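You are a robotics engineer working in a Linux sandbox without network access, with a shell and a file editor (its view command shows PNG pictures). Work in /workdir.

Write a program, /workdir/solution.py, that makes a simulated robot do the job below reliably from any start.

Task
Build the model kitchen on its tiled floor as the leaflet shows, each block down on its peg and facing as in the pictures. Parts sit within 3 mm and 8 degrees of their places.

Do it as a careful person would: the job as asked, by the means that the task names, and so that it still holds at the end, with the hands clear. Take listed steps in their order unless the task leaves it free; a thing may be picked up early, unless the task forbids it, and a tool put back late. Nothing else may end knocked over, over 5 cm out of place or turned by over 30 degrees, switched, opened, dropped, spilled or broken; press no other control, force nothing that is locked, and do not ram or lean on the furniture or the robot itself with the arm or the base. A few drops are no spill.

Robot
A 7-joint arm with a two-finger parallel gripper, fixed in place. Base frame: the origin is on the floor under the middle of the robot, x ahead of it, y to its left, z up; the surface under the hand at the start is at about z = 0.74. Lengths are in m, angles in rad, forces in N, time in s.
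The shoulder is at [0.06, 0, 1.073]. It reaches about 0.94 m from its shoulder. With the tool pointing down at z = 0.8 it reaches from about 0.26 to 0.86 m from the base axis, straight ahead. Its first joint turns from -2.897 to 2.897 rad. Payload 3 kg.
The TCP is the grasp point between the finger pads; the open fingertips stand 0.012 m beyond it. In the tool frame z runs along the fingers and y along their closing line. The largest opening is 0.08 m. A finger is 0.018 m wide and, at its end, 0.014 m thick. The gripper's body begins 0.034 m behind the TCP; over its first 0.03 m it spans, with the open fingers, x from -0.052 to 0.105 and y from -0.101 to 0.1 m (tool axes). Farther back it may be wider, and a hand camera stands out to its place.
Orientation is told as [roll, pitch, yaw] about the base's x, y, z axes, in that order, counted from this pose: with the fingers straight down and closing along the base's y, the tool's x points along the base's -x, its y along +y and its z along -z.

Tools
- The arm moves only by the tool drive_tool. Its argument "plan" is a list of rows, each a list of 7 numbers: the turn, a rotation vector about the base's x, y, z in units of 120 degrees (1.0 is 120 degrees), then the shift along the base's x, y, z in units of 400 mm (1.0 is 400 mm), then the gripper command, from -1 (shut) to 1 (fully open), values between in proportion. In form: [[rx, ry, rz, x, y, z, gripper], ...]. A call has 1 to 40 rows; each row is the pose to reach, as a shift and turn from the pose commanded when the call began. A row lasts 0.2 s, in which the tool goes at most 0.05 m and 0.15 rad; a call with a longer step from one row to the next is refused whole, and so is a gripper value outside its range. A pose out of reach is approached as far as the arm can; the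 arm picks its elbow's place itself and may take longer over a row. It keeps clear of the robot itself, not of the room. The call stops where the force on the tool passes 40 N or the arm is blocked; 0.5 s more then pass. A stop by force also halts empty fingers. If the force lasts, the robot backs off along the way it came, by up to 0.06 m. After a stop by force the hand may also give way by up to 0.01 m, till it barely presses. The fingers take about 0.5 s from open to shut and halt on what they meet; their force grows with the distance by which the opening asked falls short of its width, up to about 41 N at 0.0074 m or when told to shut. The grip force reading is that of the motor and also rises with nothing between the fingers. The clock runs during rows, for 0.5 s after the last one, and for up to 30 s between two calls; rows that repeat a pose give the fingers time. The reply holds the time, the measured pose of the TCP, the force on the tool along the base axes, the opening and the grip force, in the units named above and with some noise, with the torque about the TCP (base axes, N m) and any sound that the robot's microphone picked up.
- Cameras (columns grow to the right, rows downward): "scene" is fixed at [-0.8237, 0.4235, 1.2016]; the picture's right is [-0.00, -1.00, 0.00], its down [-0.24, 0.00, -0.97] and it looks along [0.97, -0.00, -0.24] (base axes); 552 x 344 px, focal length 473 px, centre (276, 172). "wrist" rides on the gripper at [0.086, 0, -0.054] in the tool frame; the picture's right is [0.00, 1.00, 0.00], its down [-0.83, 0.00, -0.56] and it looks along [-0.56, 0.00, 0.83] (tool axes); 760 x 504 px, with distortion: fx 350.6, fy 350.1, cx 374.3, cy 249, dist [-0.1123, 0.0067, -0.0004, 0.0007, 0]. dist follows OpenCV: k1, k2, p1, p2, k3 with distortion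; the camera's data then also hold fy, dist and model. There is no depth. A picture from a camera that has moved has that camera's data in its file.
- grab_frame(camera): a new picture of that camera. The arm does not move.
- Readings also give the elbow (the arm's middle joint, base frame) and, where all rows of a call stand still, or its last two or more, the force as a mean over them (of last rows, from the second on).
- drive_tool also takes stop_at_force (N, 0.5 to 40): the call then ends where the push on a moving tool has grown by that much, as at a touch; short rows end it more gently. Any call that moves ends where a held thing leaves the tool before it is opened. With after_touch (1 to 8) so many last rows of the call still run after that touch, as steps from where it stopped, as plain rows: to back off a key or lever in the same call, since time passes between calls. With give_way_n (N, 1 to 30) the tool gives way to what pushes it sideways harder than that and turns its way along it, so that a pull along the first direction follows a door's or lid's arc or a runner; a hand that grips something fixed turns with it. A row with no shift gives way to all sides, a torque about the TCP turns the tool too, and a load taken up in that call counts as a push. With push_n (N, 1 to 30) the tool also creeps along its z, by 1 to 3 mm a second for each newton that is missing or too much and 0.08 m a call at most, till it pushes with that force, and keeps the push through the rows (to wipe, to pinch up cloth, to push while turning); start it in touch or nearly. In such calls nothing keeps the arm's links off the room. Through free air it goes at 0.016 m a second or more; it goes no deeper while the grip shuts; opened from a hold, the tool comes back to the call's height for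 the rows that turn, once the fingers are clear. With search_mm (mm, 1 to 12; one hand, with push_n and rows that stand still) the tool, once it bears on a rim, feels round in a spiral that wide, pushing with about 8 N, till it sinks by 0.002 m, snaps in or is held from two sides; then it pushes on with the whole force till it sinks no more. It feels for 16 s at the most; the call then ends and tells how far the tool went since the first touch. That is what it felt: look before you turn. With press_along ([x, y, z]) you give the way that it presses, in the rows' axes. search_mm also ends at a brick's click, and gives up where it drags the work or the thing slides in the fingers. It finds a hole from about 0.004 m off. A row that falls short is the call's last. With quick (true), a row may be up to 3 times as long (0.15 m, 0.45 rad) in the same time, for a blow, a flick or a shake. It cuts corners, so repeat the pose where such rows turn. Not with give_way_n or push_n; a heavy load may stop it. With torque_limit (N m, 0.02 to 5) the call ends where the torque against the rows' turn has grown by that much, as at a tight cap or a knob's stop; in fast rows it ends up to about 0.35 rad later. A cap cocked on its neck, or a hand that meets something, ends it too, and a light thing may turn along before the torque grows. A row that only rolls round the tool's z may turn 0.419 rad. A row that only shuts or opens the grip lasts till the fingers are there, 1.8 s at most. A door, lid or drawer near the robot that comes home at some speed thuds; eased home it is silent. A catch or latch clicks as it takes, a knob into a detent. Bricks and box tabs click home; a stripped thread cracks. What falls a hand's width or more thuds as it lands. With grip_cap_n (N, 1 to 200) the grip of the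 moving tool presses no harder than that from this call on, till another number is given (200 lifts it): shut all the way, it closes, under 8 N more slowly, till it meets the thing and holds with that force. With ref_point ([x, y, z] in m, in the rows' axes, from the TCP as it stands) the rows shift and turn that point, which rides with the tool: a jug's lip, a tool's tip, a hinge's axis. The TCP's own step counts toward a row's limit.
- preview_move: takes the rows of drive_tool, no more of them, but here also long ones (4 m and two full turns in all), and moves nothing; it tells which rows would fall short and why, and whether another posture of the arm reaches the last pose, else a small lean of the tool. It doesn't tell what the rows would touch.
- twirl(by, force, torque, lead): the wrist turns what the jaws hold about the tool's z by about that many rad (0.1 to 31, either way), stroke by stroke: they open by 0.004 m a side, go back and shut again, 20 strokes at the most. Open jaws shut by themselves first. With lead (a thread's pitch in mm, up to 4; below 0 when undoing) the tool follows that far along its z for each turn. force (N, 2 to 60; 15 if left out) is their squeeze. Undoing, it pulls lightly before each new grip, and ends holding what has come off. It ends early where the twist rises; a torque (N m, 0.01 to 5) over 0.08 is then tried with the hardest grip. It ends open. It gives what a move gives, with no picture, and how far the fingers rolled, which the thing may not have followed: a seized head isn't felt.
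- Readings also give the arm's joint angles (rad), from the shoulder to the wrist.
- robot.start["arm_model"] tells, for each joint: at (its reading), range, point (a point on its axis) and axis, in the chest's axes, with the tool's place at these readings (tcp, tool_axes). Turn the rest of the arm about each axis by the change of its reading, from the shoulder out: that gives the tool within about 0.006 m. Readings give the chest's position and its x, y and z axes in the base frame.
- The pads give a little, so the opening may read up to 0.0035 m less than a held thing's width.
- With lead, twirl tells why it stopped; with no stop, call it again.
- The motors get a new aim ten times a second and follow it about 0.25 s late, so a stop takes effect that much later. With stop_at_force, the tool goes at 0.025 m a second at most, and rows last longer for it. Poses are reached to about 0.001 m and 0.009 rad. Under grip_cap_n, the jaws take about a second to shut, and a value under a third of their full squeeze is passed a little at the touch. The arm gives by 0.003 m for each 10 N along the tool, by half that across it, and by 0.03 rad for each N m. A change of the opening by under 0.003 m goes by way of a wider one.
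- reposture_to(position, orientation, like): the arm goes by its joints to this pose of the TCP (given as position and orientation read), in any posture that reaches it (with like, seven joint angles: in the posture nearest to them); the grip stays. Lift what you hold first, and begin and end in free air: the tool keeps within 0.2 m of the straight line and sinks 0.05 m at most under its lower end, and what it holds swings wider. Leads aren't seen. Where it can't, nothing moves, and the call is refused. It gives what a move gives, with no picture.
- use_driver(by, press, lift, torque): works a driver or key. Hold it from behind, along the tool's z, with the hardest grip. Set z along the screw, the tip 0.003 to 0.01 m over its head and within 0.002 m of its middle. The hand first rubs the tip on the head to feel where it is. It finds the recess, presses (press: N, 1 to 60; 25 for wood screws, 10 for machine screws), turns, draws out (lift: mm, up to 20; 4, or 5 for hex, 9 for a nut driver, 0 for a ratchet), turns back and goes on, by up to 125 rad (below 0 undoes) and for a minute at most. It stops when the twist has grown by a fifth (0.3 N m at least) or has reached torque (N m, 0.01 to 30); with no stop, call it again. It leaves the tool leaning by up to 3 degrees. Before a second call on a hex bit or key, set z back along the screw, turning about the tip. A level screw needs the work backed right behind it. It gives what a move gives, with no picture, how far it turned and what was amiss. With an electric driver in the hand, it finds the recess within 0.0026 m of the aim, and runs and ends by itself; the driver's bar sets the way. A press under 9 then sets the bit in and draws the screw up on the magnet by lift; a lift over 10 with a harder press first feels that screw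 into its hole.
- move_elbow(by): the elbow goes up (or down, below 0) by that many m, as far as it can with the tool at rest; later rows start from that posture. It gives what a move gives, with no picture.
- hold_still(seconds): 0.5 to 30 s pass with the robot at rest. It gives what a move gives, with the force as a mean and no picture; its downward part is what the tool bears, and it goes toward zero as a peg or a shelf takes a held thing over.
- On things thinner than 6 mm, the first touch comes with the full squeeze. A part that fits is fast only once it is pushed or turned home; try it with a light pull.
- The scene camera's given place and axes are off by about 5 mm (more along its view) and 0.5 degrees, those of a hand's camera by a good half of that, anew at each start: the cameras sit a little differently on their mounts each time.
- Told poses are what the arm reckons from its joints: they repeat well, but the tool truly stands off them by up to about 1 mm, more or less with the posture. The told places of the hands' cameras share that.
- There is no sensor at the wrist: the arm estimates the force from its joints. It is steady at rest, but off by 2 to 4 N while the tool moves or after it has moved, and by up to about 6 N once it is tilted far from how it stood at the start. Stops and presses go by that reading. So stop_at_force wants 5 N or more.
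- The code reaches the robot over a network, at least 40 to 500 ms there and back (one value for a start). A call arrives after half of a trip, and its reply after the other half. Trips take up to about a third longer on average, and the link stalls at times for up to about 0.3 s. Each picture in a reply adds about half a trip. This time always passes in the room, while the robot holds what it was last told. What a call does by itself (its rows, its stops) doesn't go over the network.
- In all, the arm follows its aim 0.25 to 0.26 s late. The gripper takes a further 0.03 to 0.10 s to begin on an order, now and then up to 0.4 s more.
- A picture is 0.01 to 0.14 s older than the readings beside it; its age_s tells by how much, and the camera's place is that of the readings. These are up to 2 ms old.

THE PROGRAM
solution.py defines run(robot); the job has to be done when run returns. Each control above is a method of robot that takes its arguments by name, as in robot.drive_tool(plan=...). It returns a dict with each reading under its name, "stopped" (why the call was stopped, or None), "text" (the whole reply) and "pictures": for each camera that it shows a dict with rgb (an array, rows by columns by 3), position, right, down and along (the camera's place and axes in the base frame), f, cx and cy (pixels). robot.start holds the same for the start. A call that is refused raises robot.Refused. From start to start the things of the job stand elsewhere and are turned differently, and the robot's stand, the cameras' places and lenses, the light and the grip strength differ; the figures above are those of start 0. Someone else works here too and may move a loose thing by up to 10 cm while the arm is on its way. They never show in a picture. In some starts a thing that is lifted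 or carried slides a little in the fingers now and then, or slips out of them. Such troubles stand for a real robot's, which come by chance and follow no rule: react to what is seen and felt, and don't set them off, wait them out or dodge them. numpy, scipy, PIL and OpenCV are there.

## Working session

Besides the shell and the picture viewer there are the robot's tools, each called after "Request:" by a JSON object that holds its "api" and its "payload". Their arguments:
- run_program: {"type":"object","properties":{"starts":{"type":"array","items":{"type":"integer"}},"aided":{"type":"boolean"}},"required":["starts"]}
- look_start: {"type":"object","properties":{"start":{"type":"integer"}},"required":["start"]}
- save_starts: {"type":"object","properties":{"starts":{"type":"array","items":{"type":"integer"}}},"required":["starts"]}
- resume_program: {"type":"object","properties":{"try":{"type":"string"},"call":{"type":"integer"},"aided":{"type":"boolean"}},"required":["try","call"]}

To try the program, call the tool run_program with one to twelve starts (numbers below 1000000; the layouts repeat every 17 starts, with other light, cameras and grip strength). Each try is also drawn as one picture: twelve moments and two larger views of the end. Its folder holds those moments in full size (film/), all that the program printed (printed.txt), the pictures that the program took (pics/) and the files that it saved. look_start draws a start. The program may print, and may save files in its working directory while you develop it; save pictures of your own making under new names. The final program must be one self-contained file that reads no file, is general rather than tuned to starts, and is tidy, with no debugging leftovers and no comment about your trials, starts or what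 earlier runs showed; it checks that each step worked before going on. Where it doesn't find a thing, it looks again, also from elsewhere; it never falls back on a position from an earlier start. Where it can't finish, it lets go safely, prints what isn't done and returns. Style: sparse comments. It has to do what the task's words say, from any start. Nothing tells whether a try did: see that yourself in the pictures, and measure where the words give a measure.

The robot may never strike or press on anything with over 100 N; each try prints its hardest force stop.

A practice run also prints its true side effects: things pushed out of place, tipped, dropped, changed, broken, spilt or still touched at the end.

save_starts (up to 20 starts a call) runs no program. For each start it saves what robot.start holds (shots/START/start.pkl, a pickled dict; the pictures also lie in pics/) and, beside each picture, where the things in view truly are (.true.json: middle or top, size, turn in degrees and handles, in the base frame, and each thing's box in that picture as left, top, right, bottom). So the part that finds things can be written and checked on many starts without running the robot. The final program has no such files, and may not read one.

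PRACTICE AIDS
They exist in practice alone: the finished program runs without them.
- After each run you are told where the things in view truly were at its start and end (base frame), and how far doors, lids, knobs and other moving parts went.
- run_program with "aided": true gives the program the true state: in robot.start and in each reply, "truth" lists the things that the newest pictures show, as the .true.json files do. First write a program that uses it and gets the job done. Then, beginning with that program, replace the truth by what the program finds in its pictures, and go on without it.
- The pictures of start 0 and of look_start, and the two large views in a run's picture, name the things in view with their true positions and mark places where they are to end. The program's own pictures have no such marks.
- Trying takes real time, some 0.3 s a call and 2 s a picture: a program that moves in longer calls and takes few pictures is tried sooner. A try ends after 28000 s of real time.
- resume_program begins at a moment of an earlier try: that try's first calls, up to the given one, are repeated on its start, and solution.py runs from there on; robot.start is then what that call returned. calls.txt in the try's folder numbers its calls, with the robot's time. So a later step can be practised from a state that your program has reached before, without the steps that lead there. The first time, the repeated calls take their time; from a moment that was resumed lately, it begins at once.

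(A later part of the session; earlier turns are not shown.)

Request:
{"api": "run_program", "payload": {"starts": [69,73,75,99,83,84,89,88,91,87,95,96]}}

```text
start 69: the program ran to its end; ended at 1307 s after 629 calls; force stops 0; side effects: none; picture: runs/034_start69/film.png
truly, at the start (base frame, m): model floor middle [0.505, 0.333, 0.76], turned -46.0 degrees; wide drawer block middle [0.307, 0.477, 0.779], turned 6.0 degrees; hob worktop block middle [0.181, 0.635, 0.758], turned 47.0 degrees; splashback block middle [0.551, 0.537, 0.77], turned -64.0 degrees; cooker hood block middle [0.227, 0.424, 0.772], turned -112.0 degrees; low drawer block middle [0.49, 0.671, 0.764], turned 26.0 degrees; double oven block middle [0.131, 0.572, 0.788], turned 96.0 degrees; top cupboard block middle [0.234, 0.604, 0.772], turned -152.0 degrees; tall larder block middle [0.861, 0.336, 0.813], turned -83.0 degrees; low drawer block middle [0.236, 0.73, 0.765], turned 12.0 degrees; coffee machine block middle [0.325, 0.769, 0.788], turned -151.0 degrees; top cupboard block middle [0.413, 0.579, 0.772], turned -144.0 degrees; tall larder block middle [0.708, 0.123, 0.823], turned 148.0 degrees; tall fridge block middle [0.652, 0.176, 0.823], turned 140.0 degrees; island unit block middle [0.749, 0.039, 0.778], turned -53.0 degrees; island unit block middle [0.686, -0.008, 0.778], turned 85.0 degrees
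truly, at the end (base frame, m): model floor middle [0.505, 0.333, 0.76], turned -46.0 degrees; wide drawer block middle [0.564, 0.361, 0.794], turned -46.0 degrees; hob worktop block middle [0.564, 0.361, 0.825], turned -46.0 degrees; splashback block middle [0.573, 0.371, 0.847], turned -46.0 degrees; cooker hood block middle [0.57, 0.368, 0.886], turned -46.0 degrees; low drawer block middle [0.524, 0.402, 0.784], turned -46.0 degrees; double oven block middle [0.524, 0.402, 0.836], turned -46.0 degrees; top cupboard block middle [0.604, 0.32, 0.89], turned -45.0 degrees; tall larder block middle [0.467, 0.461, 0.838], turned -46.0 degrees; low drawer block middle [0.603, 0.32, 0.784], turned -45.0 degrees; coffee machine block middle [0.604, 0.32, 0.836], turned -45.0 degrees; top cupboard block middle [0.524, 0.402, 0.89], turned -46.0 degrees; tall larder block middle [0.632, 0.291, 0.838], turned -45.0 degrees; tall fridge block middle [0.495, 0.432, 0.838], turned -45.0 degrees; island unit block middle [0.448, 0.319, 0.793], turned -46.0 degrees; island unit block middle [0.413, 0.355, 0.793], turned -46.0 degrees
Trying again: the hob slipped out of the fingers.
The kitchen is built.
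t=1307 cpu=232 pics=171 open=0

start 73: the program ran to its end; ended at 1401 s after 680 calls; force stops 0; side effects: none; picture: runs/034_start73/film.png
truly, at the start (base frame, m): model floor middle [0.402, 0.373, 0.76], turned -45.0 degrees; wide drawer block middle [0.186, 0.663, 0.779], turned 134.0 degrees; hob worktop block middle [0.088, 0.641, 0.758], turned -148.0 degrees; splashback block middle [0.349, 0.74, 0.76], turned -32.0 degrees; cooker hood block middle [0.317, 0.554, 0.775], turned -10.0 degrees; low drawer block middle [0.084, 0.548, 0.769], turned 43.0 degrees; double oven block middle [0.168, 0.523, 0.788], turned -32.0 degrees; top cupboard block middle [0.028, 0.59, 0.772], turned 146.0 degrees; tall larder block middle [0.788, 0.315, 0.813], turned -29.0 degrees; low drawer block middle [0.114, 0.758, 0.765], turned 69.0 degrees; coffee machine block middle [0.222, 0.806, 0.788], turned 79.0 degrees; top cupboard block middle [0.415, 0.686, 0.768], turned -143.0 degrees; tall larder block middle [0.763, 0.19, 0.823], turned -22.0 degrees; tall fridge block middle [0.612, 0.027, 0.823], turned 87.0 degrees; island unit block middle [0.597, 0.204, 0.778], turned 120.0 degrees; island unit block middle [0.755, 0.373, 0.768], turned -142.0 degrees
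truly, at the end (base frame, m): model floor middle [0.402, 0.373, 0.76], turned -45.0 degrees; wide drawer block middle [0.461, 0.403, 0.794], turned -45.0 degrees; hob worktop block middle [0.461, 0.403, 0.825], turned -45.0 degrees; splashback block middle [0.47, 0.412, 0.847], turned -45.0 degrees; cooker hood block middle [0.467, 0.409, 0.886], turned -45.0 degrees; low drawer block middle [0.42, 0.443, 0.784], turned -46.0 degrees; double oven block middle [0.42, 0.443, 0.836], turned -45.0 degrees; top cupboard block middle [0.501, 0.363, 0.89], turned -44.0 degrees; tall larder block middle [0.361, 0.501, 0.838], turned -45.0 degrees; low drawer block middle [0.501, 0.363, 0.784], turned -44.0 degrees; coffee machine block middle [0.501, 0.363, 0.836], turned -44.0 degrees; top cupboard block middle [0.42, 0.442, 0.89], turned -45.0 degrees; tall larder block middle [0.529, 0.333, 0.838], turned -44.0 degrees; tall fridge block middle [0.391, 0.472, 0.838], turned -45.0 degrees; island unit block middle [0.31, 0.395, 0.793], turned -45.0 degrees; island unit block middle [0.345, 0.359, 0.793], turned -45.0 degrees
Trying again: the larder slipped out of the fingers.
The kitchen is built.
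t=1401 cpu=226 pics=180 open=0

start 75: the program ran to its end; ended at 1743 s after 776 calls; force stops 0; side effects: none; picture: runs/034_start75/film.png
truly, at the start (base frame, m): model floor middle [0.472, 0.303, 0.76], turned -45.0 degrees; wide drawer block middle [0.298, 0.415, 0.779], turned -145.0 degrees; hob worktop block middle [0.115, 0.511, 0.758], turned -174.0 degrees; splashback block middle [0.215, 0.696, 0.768], turned -77.0 degrees; cooker hood block middle [0.295, 0.531, 0.775], turned 170.0 degrees; low drawer block middle [0.491, 0.526, 0.769], turned 122.0 degrees; double oven block middle [0.441, 0.703, 0.76], turned 165.0 degrees; top cupboard block middle [0.315, 0.728, 0.772], turned -96.0 degrees; tall larder block middle [0.668, 0.011, 0.823], turned 75.0 degrees; low drawer block middle [0.272, 0.777, 0.759], turned -144.0 degrees; coffee machine block middle [0.378, 0.513, 0.788], turned -45.0 degrees; top cupboard block middle [0.194, 0.45, 0.772], turned -116.0 degrees; tall larder block middle [0.824, 0.04, 0.823], turned 158.0 degrees; tall fridge block middle [0.808, 0.129, 0.823], turned 142.0 degrees; island unit block middle [0.732, -0.05, 0.778], turned -60.0 degrees; island unit block middle [0.841, 0.281, 0.768], turned -100.0 degrees
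truly, at the end (base frame, m): model floor middle [0.472, 0.303, 0.76], turned -45.0 degrees; wide drawer block middle [0.531, 0.332, 0.794], turned -45.0 degrees; hob worktop block middle [0.532, 0.332, 0.825], turned -45.0 degrees; splashback block middle [0.541, 0.341, 0.847], turned -45.0 degrees; cooker hood block middle [0.539, 0.338, 0.886], turned -45.0 degrees; low drawer block middle [0.571, 0.291, 0.784], turned -45.0 degrees; double oven block middle [0.491, 0.373, 0.836], turned -45.0 degrees; top cupboard block middle [0.572, 0.291, 0.89], turned -45.0 degrees; tall larder block middle [0.433, 0.43, 0.838], turned -45.0 degrees; low drawer block middle [0.491, 0.372, 0.784], turned -45.0 degrees; coffee machine block middle [0.571, 0.291, 0.836], turned -45.0 degrees; top cupboard block middle [0.49, 0.373, 0.89], turned -45.0 degrees; tall larder block middle [0.6, 0.262, 0.838], turned -45.0 degrees; tall fridge block middle [0.462, 0.401, 0.838], turned -45.0 degrees; island unit block middle [0.451, 0.252, 0.793], turned -45.0 degrees; island unit block middle [0.416, 0.288, 0.793], turned -45.0 degrees
Trying again: the low drawer is not where it was.
Trying again: the low drawer slipped out of the fingers.
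Trying again: the island unit slipped out of the fingers.
The kitchen is built.
t=1742 cpu=250 pics=203 open=0

start 99: the program ran to its end; ended at 1709 s after 745 calls; force stops 0; side effects: none; picture: runs/034_start99/film.png
truly, at the start (base frame, m): model floor middle [0.455, 0.37, 0.76], turned -44.0 degrees; wide drawer block middle [0.255, 0.448, 0.779], turned -158.0 degrees; hob worktop block middle [0.144, 0.667, 0.758], turned -139.0 degrees; splashback block middle [0.192, 0.595, 0.77], turned -99.0 degrees; cooker hood block middle [0.341, 0.712, 0.775], turned -5.0 degrees; low drawer block middle [0.46, 0.715, 0.759], turned 124.0 degrees; double oven block middle [0.176, 0.496, 0.788], turned 140.0 degrees; top cupboard block middle [0.255, 0.645, 0.772], turned -109.0 degrees; tall larder block middle [0.759, 0.056, 0.823], turned 55.0 degrees; low drawer block middle [0.195, 0.781, 0.764], turned -131.0 degrees; coffee machine block middle [0.265, 0.749, 0.788], turned 72.0 degrees; top cupboard block middle [0.412, 0.796, 0.762], turned 36.0 degrees; tall larder block middle [0.662, 0.39, 0.823], turned 178.0 degrees; tall fridge block middle [0.932, 0.08, 0.76], turned -73.0 degrees; island unit block middle [0.606, 0.185, 0.778], turned 54.0 degrees; island unit block middle [0.794, 0.141, 0.778], turned 29.0 degrees
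truly, at the end (base frame, m): model floor middle [0.455, 0.37, 0.76], turned -44.0 degrees; wide drawer block middle [0.513, 0.401, 0.794], turned -43.0 degrees; hob worktop block middle [0.513, 0.401, 0.825], turned -42.0 degrees; cooker hood block middle [0.519, 0.408, 0.886], turned -43.0 degrees; low drawer block middle [0.471, 0.44, 0.784], turned -43.0 degrees; double oven block middle [0.471, 0.44, 0.836], turned -43.0 degrees; top cupboard block middle [0.471, 0.44, 0.89], turned -43.0 degrees; tall larder block middle [0.583, 0.333, 0.838], turned -44.0 degrees; low drawer block middle [0.554, 0.361, 0.784], turned -44.0 degrees; coffee machine block middle [0.554, 0.361, 0.836], turned -44.0 degrees; top cupboard block middle [0.553, 0.361, 0.89], turned -44.0 degrees; tall larder block middle [0.412, 0.496, 0.838], turned -44.0 degrees; tall fridge block middle [0.441, 0.468, 0.838], turned -44.0 degrees; island unit block middle [0.361, 0.39, 0.793], turned -44.0 degrees; island unit block middle [0.435, 0.319, 0.793], turned -44.0 degrees; island unit block middle [0.398, 0.354, 0.793], turned -44.0 degrees
The kitchen is built.
t=1709 cpu=263 pics=191 open=0

start 83: the program ran to its end; ended at 1797 s after 729 calls; force stops 0; side effects: none; picture: runs/034_start83/film.png
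truly, at the start (base frame, m): model floor middle [0.366, 0.409, 0.76], turned -45.0 degrees; wide drawer block middle [0.323, 0.771, 0.769], turned -38.0 degrees; hob worktop block middle [0.081, 0.567, 0.758], turned 54.0 degrees; splashback block middle [0.402, 0.675, 0.76], turned 136.0 degrees; cooker hood block middle [0.064, 0.669, 0.775], turned -61.0 degrees; low drawer block middle [0.112, 0.467, 0.766], turned -9.0 degrees; double oven block middle [0.183, 0.834, 0.788], turned -16.0 degrees; top cupboard block middle [0.092, 0.806, 0.762], turned -52.0 degrees; tall larder block middle [0.75, 0.117, 0.813], turned 121.0 degrees; low drawer block middle [0.367, 0.622, 0.769], turned 72.0 degrees; coffee machine block middle [0.313, 0.665, 0.788], turned 19.0 degrees; top cupboard block middle [0.228, 0.658, 0.772], turned 71.0 degrees; tall larder block middle [0.806, 0.405, 0.76], turned -128.0 degrees; tall fridge block middle [0.516, 0.136, 0.823], turned 19.0 degrees; island unit block middle [0.662, 0.418, 0.775], turned 103.0 degrees; island unit block middle [0.463, 0.183, 0.778], turned 21.0 degrees
truly, at the end (base frame, m): model floor middle [0.366, 0.409, 0.76], turned -45.0 degrees; wide drawer block middle [0.425, 0.439, 0.794], turned -45.0 degrees; hob worktop block middle [0.424, 0.438, 0.825], turned -45.0 degrees; splashback block middle [0.433, 0.447, 0.847], turned 135.0 degrees; cooker hood block middle [0.431, 0.444, 0.886], turned -45.0 degrees; low drawer block middle [0.465, 0.398, 0.784], turned -44.0 degrees; double oven block middle [0.384, 0.48, 0.836], turned -45.0 degrees; top cupboard block middle [0.465, 0.399, 0.89], turned -42.0 degrees; tall larder block middle [0.494, 0.369, 0.838], turned -45.0 degrees; low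 drawer block middle [0.384, 0.479, 0.784], turned -45.0 degrees; coffee machine block middle [0.465, 0.399, 0.836], turned -43.0 degrees; top cupboard block middle [0.385, 0.479, 0.89], turned -46.0 degrees; tall larder block middle [0.327, 0.537, 0.838], turned -45.0 degrees; tall fridge block middle [0.355, 0.508, 0.838], turned -44.0 degrees; island unit block middle [0.309, 0.395, 0.793], turned -45.0 degrees; island unit block middle [0.274, 0.431, 0.793], turned -45.0 degrees
Trying again: the coffee machine is no longer where it was.
Trying again: the fridge slipped out of the fingers.
Trying again: the fridge slipped out of the fingers.
Trying again: the island unit did not go down.
Trying again: the arm did not get where it was sent.
Trying again: the island unit slipped out of the fingers.
The kitchen is built.
t=1796 cpu=242 pics=195 open=0

start 84: the program ran to its end; ended at 1514 s after 692 calls; force stops 0; side effects: none; picture: runs/034_start84/film.png
truly, at the start (base frame, m): model floor middle [0.472, 0.303, 0.76], turned -45.0 degrees; wide drawer block middle [0.246, 0.375, 0.779], turned 37.0 degrees; hob worktop block middle [0.12, 0.503, 0.758], turned 157.0 degrees; splashback block middle [0.182, 0.459, 0.77], turned 72.0 degrees; cooker hood block middle [0.469, 0.638, 0.751], turned 128.0 degrees; low drawer block middle [0.385, 0.719, 0.759], turned 90.0 degrees; double oven block middle [0.316, 0.548, 0.788], turned -117.0 degrees; top cupboard block middle [0.162, 0.648, 0.769], turned 89.0 degrees; tall larder block middle [0.588, 0.087, 0.823], turned -47.0 degrees; low drawer block middle [0.405, 0.507, 0.769], turned -90.0 degrees; coffee machine block middle [0.316, 0.661, 0.788], turned 128.0 degrees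; top cupboard block middle [0.225, 0.725, 0.767], turned -84.0 degrees; tall larder block middle [0.815, 0.012, 0.823], turned -101.0 degrees; tall fridge block middle [0.877, 0.238, 0.813], turned 2.0 degrees; island unit block middle [0.668, 0.322, 0.778], turned -93.0 degrees; island unit block middle [0.673, -0.03, 0.778], turned -109.0 degrees
truly, at the end (base frame, m): model floor middle [0.472, 0.303, 0.76], turned -45.0 degrees; wide drawer block middle [0.531, 0.332, 0.794], turned -45.0 degrees; hob worktop block middle [0.531, 0.333, 0.825], turned -45.0 degrees; splashback block middle [0.54, 0.342, 0.847], turned 136.0 degrees; cooker hood block middle [0.537, 0.34, 0.886], turned -45.0 degrees; low drawer block middle [0.571, 0.292, 0.784], turned -45.0 degrees; double oven block middle [0.49, 0.373, 0.836], turned -45.0 degrees; top cupboard block middle [0.491, 0.373, 0.89], turned -45.0 degrees; tall larder block middle [0.433, 0.43, 0.838], turned -45.0 degrees; low drawer block middle [0.49, 0.372, 0.784], turned -45.0 degrees; coffee machine block middle [0.571, 0.292, 0.836], turned -45.0 degrees; top cupboard block middle [0.571, 0.293, 0.89], turned -44.0 degrees; tall larder block middle [0.6, 0.263, 0.838], turned -45.0 degrees; tall fridge block middle [0.461, 0.401, 0.838], turned -45.0 degrees; island unit block middle [0.38, 0.324, 0.793], turned -45.0 degrees; island unit block middle [0.452, 0.252, 0.793], turned -45.0 degrees
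Trying again: the hob slipped out of the fingers.
Trying again: the island unit is not where it was.
The kitchen is built.
t=1514 cpu=231 pics=183 open=0

start 89: the program ran to its end; ended at 1477 s after 741 calls; force stops 0; side effects: none; picture: runs/034_start89/film.png
truly, at the start (base frame, m): model floor middle [0.402, 0.373, 0.76], turned -45.0 degrees; wide drawer block middle [0.223, 0.663, 0.779], turned -67.0 degrees; hob worktop block middle [0.436, 0.612, 0.758], turned -27.0 degrees; splashback block middle [0.146, 0.792, 0.747], turned 52.0 degrees; cooker hood block middle [0.209, 0.488, 0.775], turned -35.0 degrees; low drawer block middle [0.219, 0.556, 0.769], turned 22.0 degrees; double oven block middle [0.245, 0.844, 0.783], turned -44.0 degrees; top cupboard block middle [0.342, 0.677, 0.772], turned -106.0 degrees; tall larder block middle [0.852, 0.329, 0.76], turned 57.0 degrees; low drawer block middle [0.11, 0.704, 0.769], turned 115.0 degrees; coffee machine block middle [0.094, 0.616, 0.788], turned 116.0 degrees; top cupboard block middle [0.319, 0.79, 0.762], turned -140.0 degrees; tall larder block middle [0.734, 0.411, 0.81], turned -145.0 degrees; tall fridge block middle [0.806, -0.003, 0.76], turned 140.0 degrees; island unit block middle [0.788, 0.313, 0.768], turned -122.0 degrees; island unit block middle [0.624, 0.049, 0.778], turned 172.0 degrees
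truly, at the end (base frame, m): model floor middle [0.402, 0.373, 0.76], turned -45.0 degrees; wide drawer block middle [0.461, 0.403, 0.794], turned -45.0 degrees; hob worktop block middle [0.461, 0.402, 0.825], turned -45.0 degrees; splashback block middle [0.469, 0.411, 0.847], turned -45.0 degrees; cooker hood block middle [0.467, 0.408, 0.886], turned -44.0 degrees; low drawer block middle [0.42, 0.443, 0.784], turned -45.0 degrees; double oven block middle [0.42, 0.443, 0.836], turned -45.0 degrees; top cupboard block middle [0.421, 0.443, 0.89], turned -45.0 degrees; tall larder block middle [0.53, 0.334, 0.838], turned -45.0 degrees; low drawer block middle [0.501, 0.362, 0.784], turned -45.0 degrees; coffee machine block middle [0.501, 0.363, 0.836], turned -45.0 degrees; top cupboard block middle [0.501, 0.363, 0.89], turned -45.0 degrees; tall larder block middle [0.362, 0.501, 0.838], turned -45.0 degrees; tall fridge block middle [0.391, 0.472, 0.838], turned -45.0 degrees; island unit block middle [0.309, 0.395, 0.793], turned -45.0 degrees; island unit block middle [0.382, 0.323, 0.793], turned -45.0 degrees
Trying again: the tap slid too far in the fingers.
The kitchen is built.
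t=1477 cpu=274 pics=188 open=0

start 88: the program ran to its end; ended at 1361 s after 674 calls; force stops 0; side effects: none; picture: runs/034_start88/film.png
truly, at the start (base frame, m): model floor middle [0.402, 0.232, 0.76], turned -45.0 degrees; wide drawer block middle [0.12, 0.311, 0.773], turned -45.0 degrees; hob worktop block middle [0.086, 0.458, 0.758], turned -170.0 degrees; splashback block middle [0.163, 0.438, 0.77], turned 42.0 degrees; cooker hood block middle [0.173, 0.693, 0.751], turned 64.0 degrees; low drawer block middle [0.324, 0.641, 0.759], turned 155.0 degrees; double oven block middle [0.385, 0.584, 0.778], turned -180.0 degrees; top cupboard block middle [0.157, 0.503, 0.772], turned 104.0 degrees; tall larder block middle [0.711, 0.237, 0.813], turned -133.0 degrees; low drawer block middle [0.221, 0.357, 0.769], turned 67.0 degrees; coffee machine block middle [0.105, 0.646, 0.76], turned -27.0 degrees; top cupboard block middle [0.319, 0.448, 0.772], turned 137.0 degrees; tall larder block middle [0.84, 0.122, 0.813], turned 0.0 degrees; tall fridge block middle [0.73, 0.04, 0.823], turned -59.0 degrees; island unit block middle [0.629, -0.096, 0.778], turned 31.0 degrees; island unit block middle [0.627, 0.248, 0.778], turned -65.0 degrees
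truly, at the end (base frame, m): model floor middle [0.402, 0.232, 0.76], turned -45.0 degrees; wide drawer block middle [0.46, 0.261, 0.794], turned -45.0 degrees; hob worktop block middle [0.46, 0.261, 0.825], turned -45.0 degrees; splashback block middle [0.47, 0.27, 0.847], turned 135.0 degrees; cooker hood block middle [0.467, 0.267, 0.886], turned -45.0 degrees; low drawer block middle [0.501, 0.221, 0.784], turned -45.0 degrees; double oven block middle [0.42, 0.301, 0.836], turned -45.0 degrees; top cupboard block middle [0.501, 0.222, 0.89], turned -44.0 degrees; tall larder block middle [0.362, 0.359, 0.838], turned -45.0 degrees; low drawer block middle [0.42, 0.301, 0.784], turned -45.0 degrees; coffee machine block middle [0.501, 0.222, 0.836], turned -45.0 degrees; top cupboard block middle [0.42, 0.3, 0.89], turned -45.0 degrees; tall larder block middle [0.529, 0.192, 0.838], turned -45.0 degrees; tall fridge block middle [0.39, 0.331, 0.838], turned -45.0 degrees; island unit block middle [0.381, 0.181, 0.793], turned -45.0 degrees; island unit block middle [0.309, 0.254, 0.793], turned -45.0 degrees
The kitchen is built.
t=1361 cpu=222 pics=172 open=0

start 91: the program ran to its end; ended at 1247 s after 568 calls; force stops 0; side effects: none; picture: runs/034_start91/film.png
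truly, at the start (base frame, m): model floor middle [0.42, 0.324, 0.76], turned 135.0 degrees; wide drawer block middle [0.131, 0.655, 0.779], turned -32.0 degrees; hob worktop block middle [0.088, 0.513, 0.758], turned -104.0 degrees; splashback block middle [0.448, 0.54, 0.77], turned -29.0 degrees; cooker hood block middle [0.265, 0.53, 0.775], turned 38.0 degrees; low drawer block middle [0.384, 0.59, 0.769], turned -81.0 degrees; double oven block middle [0.238, 0.446, 0.788], turned 177.0 degrees; top cupboard block middle [0.177, 0.485, 0.772], turned -96.0 degrees; tall larder block middle [0.637, 0.346, 0.823], turned 93.0 degrees; low drawer block middle [0.262, 0.779, 0.769], turned 160.0 degrees; coffee machine block middle [0.318, 0.735, 0.788], turned -44.0 degrees; top cupboard block middle [0.424, 0.659, 0.768], turned 51.0 degrees; tall larder block middle [0.618, 0.199, 0.823], turned 176.0 degrees; tall fridge block middle [0.797, 0.317, 0.813], turned -88.0 degrees; island unit block middle [0.65, 0.029, 0.778], turned -87.0 degrees; island unit block middle [0.843, 0.211, 0.778], turned -63.0 degrees
truly, at the end (base frame, m): model floor middle [0.42, 0.324, 0.76], turned 135.0 degrees; wide drawer block middle [0.361, 0.295, 0.794], turned 135.0 degrees; hob worktop block middle [0.361, 0.295, 0.825], turned 134.0 degrees; splashback block middle [0.352, 0.287, 0.847], turned 135.0 degrees; cooker hood block middle [0.355, 0.29, 0.886], turned 135.0 degrees; low drawer block middle [0.402, 0.255, 0.784], turned 134.0 degrees; double oven block middle [0.402, 0.255, 0.836], turned 134.0 degrees; top cupboard block middle [0.402, 0.255, 0.89], turned 135.0 degrees; tall larder block middle [0.293, 0.365, 0.838], turned 135.0 degrees; low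 drawer block middle [0.321, 0.336, 0.784], turned 135.0 degrees; coffee machine block middle [0.321, 0.336, 0.836], turned 135.0 degrees; top cupboard block middle [0.322, 0.337, 0.89], turned 134.0 degrees; tall larder block middle [0.46, 0.196, 0.838], turned 135.0 degrees; tall fridge block middle [0.431, 0.226, 0.838], turned 135.0 degrees; island unit block middle [0.513, 0.302, 0.793], turned 135.0 degrees; island unit block middle [0.477, 0.338, 0.793], turned 134.0 degrees
The kitchen is built.
t=1246 cpu=203 pics=152 open=0

start 87: the program ran to its end; ended at 1315 s after 618 calls; force stops 0; side effects: none; picture: runs/034_start87/film.png
truly, at the start (base frame, m): model floor middle [0.556, -0.066, 0.76], turned -91.0 degrees; wide drawer block middle [0.626, 0.426, 0.76], turned -169.0 degrees; hob worktop block middle [0.46, 0.275, 0.758], turned -146.0 degrees; splashback block middle [0.61, 0.162, 0.77], turned 160.0 degrees; cooker hood block middle [0.482, 0.364, 0.775], turned 24.0 degrees; low drawer block middle [0.431, 0.179, 0.767], turned 46.0 degrees; double oven block middle [0.797, 0.326, 0.782], turned 23.0 degrees; top cupboard block middle [0.631, 0.261, 0.772], turned 46.0 degrees; tall larder block middle [0.487, -0.305, 0.823], turned -71.0 degrees; low drawer block middle [0.419, 0.022, 0.765], turned 84.0 degrees; coffee machine block middle [0.722, 0.338, 0.788], turned 30.0 degrees; top cupboard block middle [0.75, 0.219, 0.772], turned -65.0 degrees; tall larder block middle [0.672, -0.34, 0.823], turned -147.0 degrees; tall fridge block middle [0.546, -0.623, 0.76], turned 90.0 degrees; island unit block middle [0.741, -0.258, 0.778], turned -82.0 degrees; island unit block middle [0.561, -0.335, 0.778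], turned -77.0 degrees
truly, at the end (base frame, m): model floor middle [0.556, -0.066, 0.76], turned -91.0 degrees; wide drawer block middle [0.618, -0.089, 0.794], turned -92.0 degrees; hob worktop block middle [0.617, -0.089, 0.825], turned -92.0 degrees; splashback block middle [0.63, -0.09, 0.847], turned 88.0 degrees; cooker hood block middle [0.626, -0.09, 0.886], turned -91.0 degrees; low drawer block middle [0.616, -0.145, 0.784], turned -91.0 degrees; double oven block middle [0.619, -0.032, 0.836], turned -91.0 degrees; top cupboard block middle [0.617, -0.145, 0.89], turned -91.0 degrees; tall larder block middle [0.621, 0.05, 0.838], turned -91.0 degrees; low drawer block middle [0.619, -0.032, 0.784], turned -91.0 degrees; coffee machine block middle [0.616, -0.146, 0.836], turned -91.0 degrees; top cupboard block middle [0.619, -0.032, 0.89], turned -92.0 degrees; tall larder block middle [0.615, -0.186, 0.838], turned -91.0 degrees; tall fridge block middle [0.62, 0.01, 0.838], turned -91.0 degrees; island unit block middle [0.506, -0.035, 0.793], turned -92.0 degrees; island unit block middle [0.508, 0.016, 0.793], turned -92.0 degrees
The kitchen is built.
t=1315 cpu=203 pics=159 open=0

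start 95: the program ran to its end; ended at 2091 s after 989 calls; force stops 0; side effects: none; picture: runs/034_start95/film.png
truly, at the start (base frame, m): model floor middle [0.472, 0.303, 0.76], turned -45.0 degrees; wide drawer block middle [0.245, 0.366, 0.779], turned -11.0 degrees; hob worktop block middle [0.289, 0.572, 0.758], turned 169.0 degrees; splashback block middle [0.108, 0.559, 0.77], turned 103.0 degrees; cooker hood block middle [0.271, 0.754, 0.773], turned -1.0 degrees; low drawer block middle [0.437, 0.535, 0.769], turned -139.0 degrees; double oven block middle [0.445, 0.645, 0.778], turned -127.0 degrees; top cupboard block middle [0.513, 0.564, 0.769], turned 147.0 degrees; tall larder block middle [0.78, 0.38, 0.813], turned -42.0 degrees; low drawer block middle [0.197, 0.639, 0.769], turned 165.0 degrees; coffee machine block middle [0.378, 0.75, 0.778], turned 173.0 degrees; top cupboard block middle [0.325, 0.443, 0.772], turned -163.0 degrees; tall larder block middle [0.751, 0.191, 0.823], turned 45.0 degrees; tall fridge block middle [0.835, 0.221, 0.823], turned -154.0 degrees; island unit block middle [0.875, 0.044, 0.774], turned -133.0 degrees; island unit block middle [0.644, 0.173, 0.778], turned -1.0 degrees
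truly, at the end (base frame, m): model floor middle [0.472, 0.303, 0.76], turned -45.0 degrees; wide drawer block middle [0.531, 0.332, 0.794], turned -44.0 degrees; hob worktop block middle [0.531, 0.333, 0.825], turned -44.0 degrees; splashback block middle [0.54, 0.342, 0.847], turned 136.0 degrees; cooker hood block middle [0.537, 0.339, 0.886], turned -43.0 degrees; low drawer block middle [0.49, 0.373, 0.784], turned -45.0 degrees; double oven block middle [0.491, 0.373, 0.836], turned -45.0 degrees; top cupboard block middle [0.572, 0.292, 0.89], turned -45.0 degrees; tall larder block middle [0.6, 0.263, 0.838], turned -45.0 degrees; low drawer block middle [0.571, 0.292, 0.784], turned -45.0 degrees; coffee machine block middle [0.572, 0.292, 0.836], turned -45.0 degrees; top cupboard block middle [0.491, 0.374, 0.89], turned -45.0 degrees; tall larder block middle [0.433, 0.43, 0.838], turned -45.0 degrees; tall fridge block middle [0.462, 0.401, 0.838], turned -45.0 degrees; island unit block middle [0.452, 0.253, 0.793], turned -45.0 degrees; island unit block middle [0.38, 0.325, 0.793], turned -45.0 degrees
Trying again: the island top slipped out of the fingers.
Trying again: the splashback slipped out of the fingers.
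Trying again: the splashback is not where it was.
Trying again: the cupboard is no longer where it was.
Trying again: the splashback slid too far in the fingers.
Trying again: the cupboard is not where it was.
Trying again: the tap slipped out of the fingers.
Trying again: the tap slipped out of the fingers.
The kitchen is built.
t=2091 cpu=358 pics=266 open=0

start 96: the program ran to its end; ended at 1517 s after 635 calls; force stops 0; side effects: none; picture: runs/034_start96/film.png
truly, at the start (base frame, m): model floor middle [0.402, 0.444, 0.76], turned -45.0 degrees; wide drawer block middle [0.219, 0.54, 0.779], turned 59.0 degrees; hob worktop block middle [0.151, 0.683, 0.758], turned -152.0 degrees; splashback block middle [0.29, 0.352, 0.76], turned -46.0 degrees; cooker hood block middle [0.024, 0.605, 0.765], turned 134.0 degrees; low drawer block middle [0.247, 0.638, 0.769], turned -20.0 degrees; double oven block middle [0.496, 0.589, 0.788], turned 177.0 degrees; top cupboard block middle [0.115, 0.762, 0.772], turned -119.0 degrees; tall larder block middle [0.741, 0.478, 0.81], turned -41.0 degrees; low drawer block middle [0.187, 0.788, 0.769], turned -23.0 degrees; coffee machine block middle [0.06, 0.716, 0.788], turned -163.0 degrees; top cupboard block middle [0.469, 0.694, 0.767], turned -72.0 degrees; tall larder block middle [0.574, 0.516, 0.823], turned 43.0 degrees; tall fridge block middle [0.885, 0.146, 0.76], turned -131.0 degrees; island unit block middle [0.652, 0.266, 0.778], turned -149.0 degrees; island unit block middle [0.802, 0.325, 0.778], turned -162.0 degrees
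truly, at the end (base frame, m): model floor middle [0.402, 0.444, 0.76], turned -45.0 degrees; wide drawer block middle [0.46, 0.473, 0.794], turned -45.0 degrees; hob worktop block middle [0.461, 0.473, 0.825], turned -45.0 degrees; splashback block middle [0.47, 0.482, 0.847], turned -45.0 degrees; cooker hood block middle [0.467, 0.479, 0.886], turned -45.0 degrees; low drawer block middle [0.42, 0.514, 0.784], turned -45.0 degrees; double oven block middle [0.42, 0.514, 0.836], turned -44.0 degrees; top cupboard block middle [0.5, 0.433, 0.89], turned -45.0 degrees; tall larder block middle [0.529, 0.404, 0.838], turned -45.0 degrees; low drawer block middle [0.5, 0.433, 0.784], turned -45.0 degrees; coffee machine block middle [0.5, 0.433, 0.836], turned -44.0 degrees; top cupboard block middle [0.42, 0.514, 0.89], turned -45.0 degrees; tall larder block middle [0.362, 0.572, 0.838], turned -45.0 degrees; tall fridge block middle [0.391, 0.542, 0.838], turned -45.0 degrees; island unit block middle [0.345, 0.43, 0.793], turned -45.0 degrees; island unit block middle [0.381, 0.394, 0.793], turned -45.0 degrees
Trying again: the cupboard is no longer where it was.
The kitchen is built.
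t=1516 cpu=219 pics=165 open=0
```

```bash
cd /workdir; cat dev/ends.py; python3 dev/ends.py 034; grep '!!' runs/034_*/log.txt | cut -c1-200
```

```text
# usage: ends.py RUN...  : close-ups of the finished kitchen and offsets measured in the last pictures
exec(open("/workdir/dev/runlib.py").read())
ims=[]
for d in sorted(f for a in sys.argv[1:] for f in glob.glob(f'/workdir/runs/{a}*')):
    if not glob.glob(d+'/log.pkl'): continue
    name=d.split('/')[-1]; R=Run(name); n=max(R.states); sc=R.scene(n)
    if sc.open_slots(): print(name,'open',len(sc.open_slots())); continue
    V=[R.view(k) for k in range(n-3,n+1)]; o=[]
    floor=fit(Outline(FLOOR+solids(sc.built()).moved(inverse(sc.bench.floor)),.003,TILE_LINES),sc.bench.floor,V[1:],Boxes(),(5,3,2),SNUG)
    for p in sc.built()[0:]:
        if p.kind in (ISLAND,ISLAND_TOP,TAP,SCALE):
            place=floor@p.slot.T; oth=sc.occluders(p)
            T=fit(p.kind.outline,place,V[1:],oth,(6,4,3,2),np.repeat([.003,.15],3)); D=inverse(place)@T
            o.append(f"{p.kind.name[-4:]} {np.linalg.norm(D[:3,3])*1000:.1f}mm {math.degrees(np.linalg.norm(turn_vector(D[:3,:3]))):.0f}d {agreement(p.kind.outline,T,V[1:],oth)[0]:.2f}")
    print(name,' | '.join(o))
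    a=zoom(V[2],apply(floor,(-.03,-.05,.05)),.095,380); cv2.putText(a,name,(4,16),0,.55,(255,0,0),2); ims.append(a)
save(sheet(ims,4))
034_start69 unit 2.1mm 3d 0.57 | unit 1.3mm 0d 0.67 | unit 1.1mm 1d 0.62 |  top 0.7mm 0d 0.70 | tap 0.9mm 2d 0.68 | cale 0.7mm 2d 0.85
034_start73 unit 0.8mm 0d 0.49 | unit 0.9mm 1d 0.74 | unit 3.8mm 1d 0.59 |  top 0.6mm 1d 0.80 | tap 0.6mm 3d 0.74 | cale 1.0mm 2d 0.87
034_start75 unit 0.6mm 2d 0.57 | unit 2.6mm 1d 0.76 | unit 1.5mm 2d 0.68 |  top 0.4mm 1d 0.83 | tap 1.2mm 1d 0.70 | cale 0.6mm 2d 0.87
034_start83 unit 1.0mm 3d 0.49 | unit 0.9mm 2d 0.60 | unit 0.6mm 1d 0.65 |  top 0.2mm 0d 0.79 | tap 0.8mm 3d 0.72 | cale 0.4mm 1d 0.87
034_start84 unit 0.4mm 1d 0.64 | unit 1.1mm 1d 0.75 | unit 2.8mm 2d 0.67 |  top 0.9mm 0d 0.80 | tap 1.1mm 1d 0.74 | cale 0.6mm 1d 0.89
034_start87 unit 0.3mm 2d 0.57 | unit 0.5mm 2d 0.62 | unit 0.8mm 1d 0.67 |  top 0.4mm 0d 0.82 | tap 0.7mm 4d 0.72 | cale 0.8mm 2d 0.89
034_start88 unit 1.0mm 2d 0.55 | unit 1.7mm 1d 0.74 | unit 1.6mm 2d 0.68 |  top 0.7mm 0d 0.82 | tap 0.8mm 1d 0.73 | cale 1.0mm 1d 0.89
034_start89 unit 0.3mm 1d 0.56 | unit 1.1mm 1d 0.70 | unit 2.9mm 1d 0.68 |  top 0.9mm 0d 0.84 | tap 1.3mm 2d 0.75 | cale 0.5mm 1d 0.88
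034_start91 unit 1.4mm 1d 0.71 | unit 1.3mm 0d 0.84 | unit 0.9mm 2d 0.81 |  top 0.4mm 0d 0.88 | tap 1.3mm 2d 0.76 | cale 0.6mm 1d 0.84
034_start95 unit 0.4mm 2d 0.52 | unit 0.5mm 0d 0.67 | unit 3.3mm 3d 0.58 |  top 0.7mm 0d 0.74 | tap 1.6mm 1d 0.68 | cale 1.2mm 1d 0.84
034_start96 unit 0.6mm 1d 0.51 | unit 0.5mm 0d 0.76 | unit 2.3mm 1d 0.63 |  top 0.5mm 0d 0.80 | tap 1.2mm 1d 0.74 | cale 1.1mm 2d 0.88
034_start99 unit 3.4mm 0d 0.62 | unit 0.9mm 1d 0.61 | unit 1.2mm 1d 0.63 |  top 0.6mm 0d 0.69 | tap 0.9mm 1d 0.75 | cale 1.3mm 0d 0.79
runs/034_start69/log.txt:# !! travel the hob slipped out of the fingers
runs/034_start73/log.txt:# !! travel the larder slipped out of the fingers
runs/034_start75/log.txt:# !! track the low drawer is not where it was
runs/034_start75/log.txt:# !! travel the low drawer slipped out of the fingers
runs/034_start75/log.txt:# !! travel the island unit slipped out of the fingers
runs/034_start83/log.txt:# !! watch the coffee machine is no longer where it was
runs/034_start83/log.txt:# !! travel the fridge slipped out of the fingers
runs/034_start83/log.txt:# !! travel the fridge slipped out of the fingers
runs/034_start83/log.txt:# !! put the island unit did not go down
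runs/034_start83/log.txt:# !! travel the arm did not get where it was sent
runs/034_start83/log.txt:# !! check_hold the island unit slipped out of the fingers
runs/034_start84/log.txt:# !! travel the hob slipped out of the fingers
runs/034_start84/log.txt:# !! track the island unit is not where it was
runs/034_start89/log.txt:# !! take the tap slid too far in the fingers
runs/034_start95/log.txt:# !! travel the island top slipped out of the fingers
runs/034_start95/log.txt:# !! travel the splashback slipped out of the fingers
runs/034_start95/log.txt:# !! track the splashback is not where it was
runs/034_start95/log.txt:# !! watch the cupboard is no longer where it was
runs/034_start95/log.txt:# !! take the splashback slid too far in the fingers
runs/034_start95/log.txt:# !! track the cupboard is not where it was
runs/034_start95/log.txt:# !! travel the tap slipped out of the fingers
runs/034_start95/log.txt:# !! travel the tap slipped out of the fingers
runs/034_start96/log.txt:# !! watch the cupboard is no longer where it was
```

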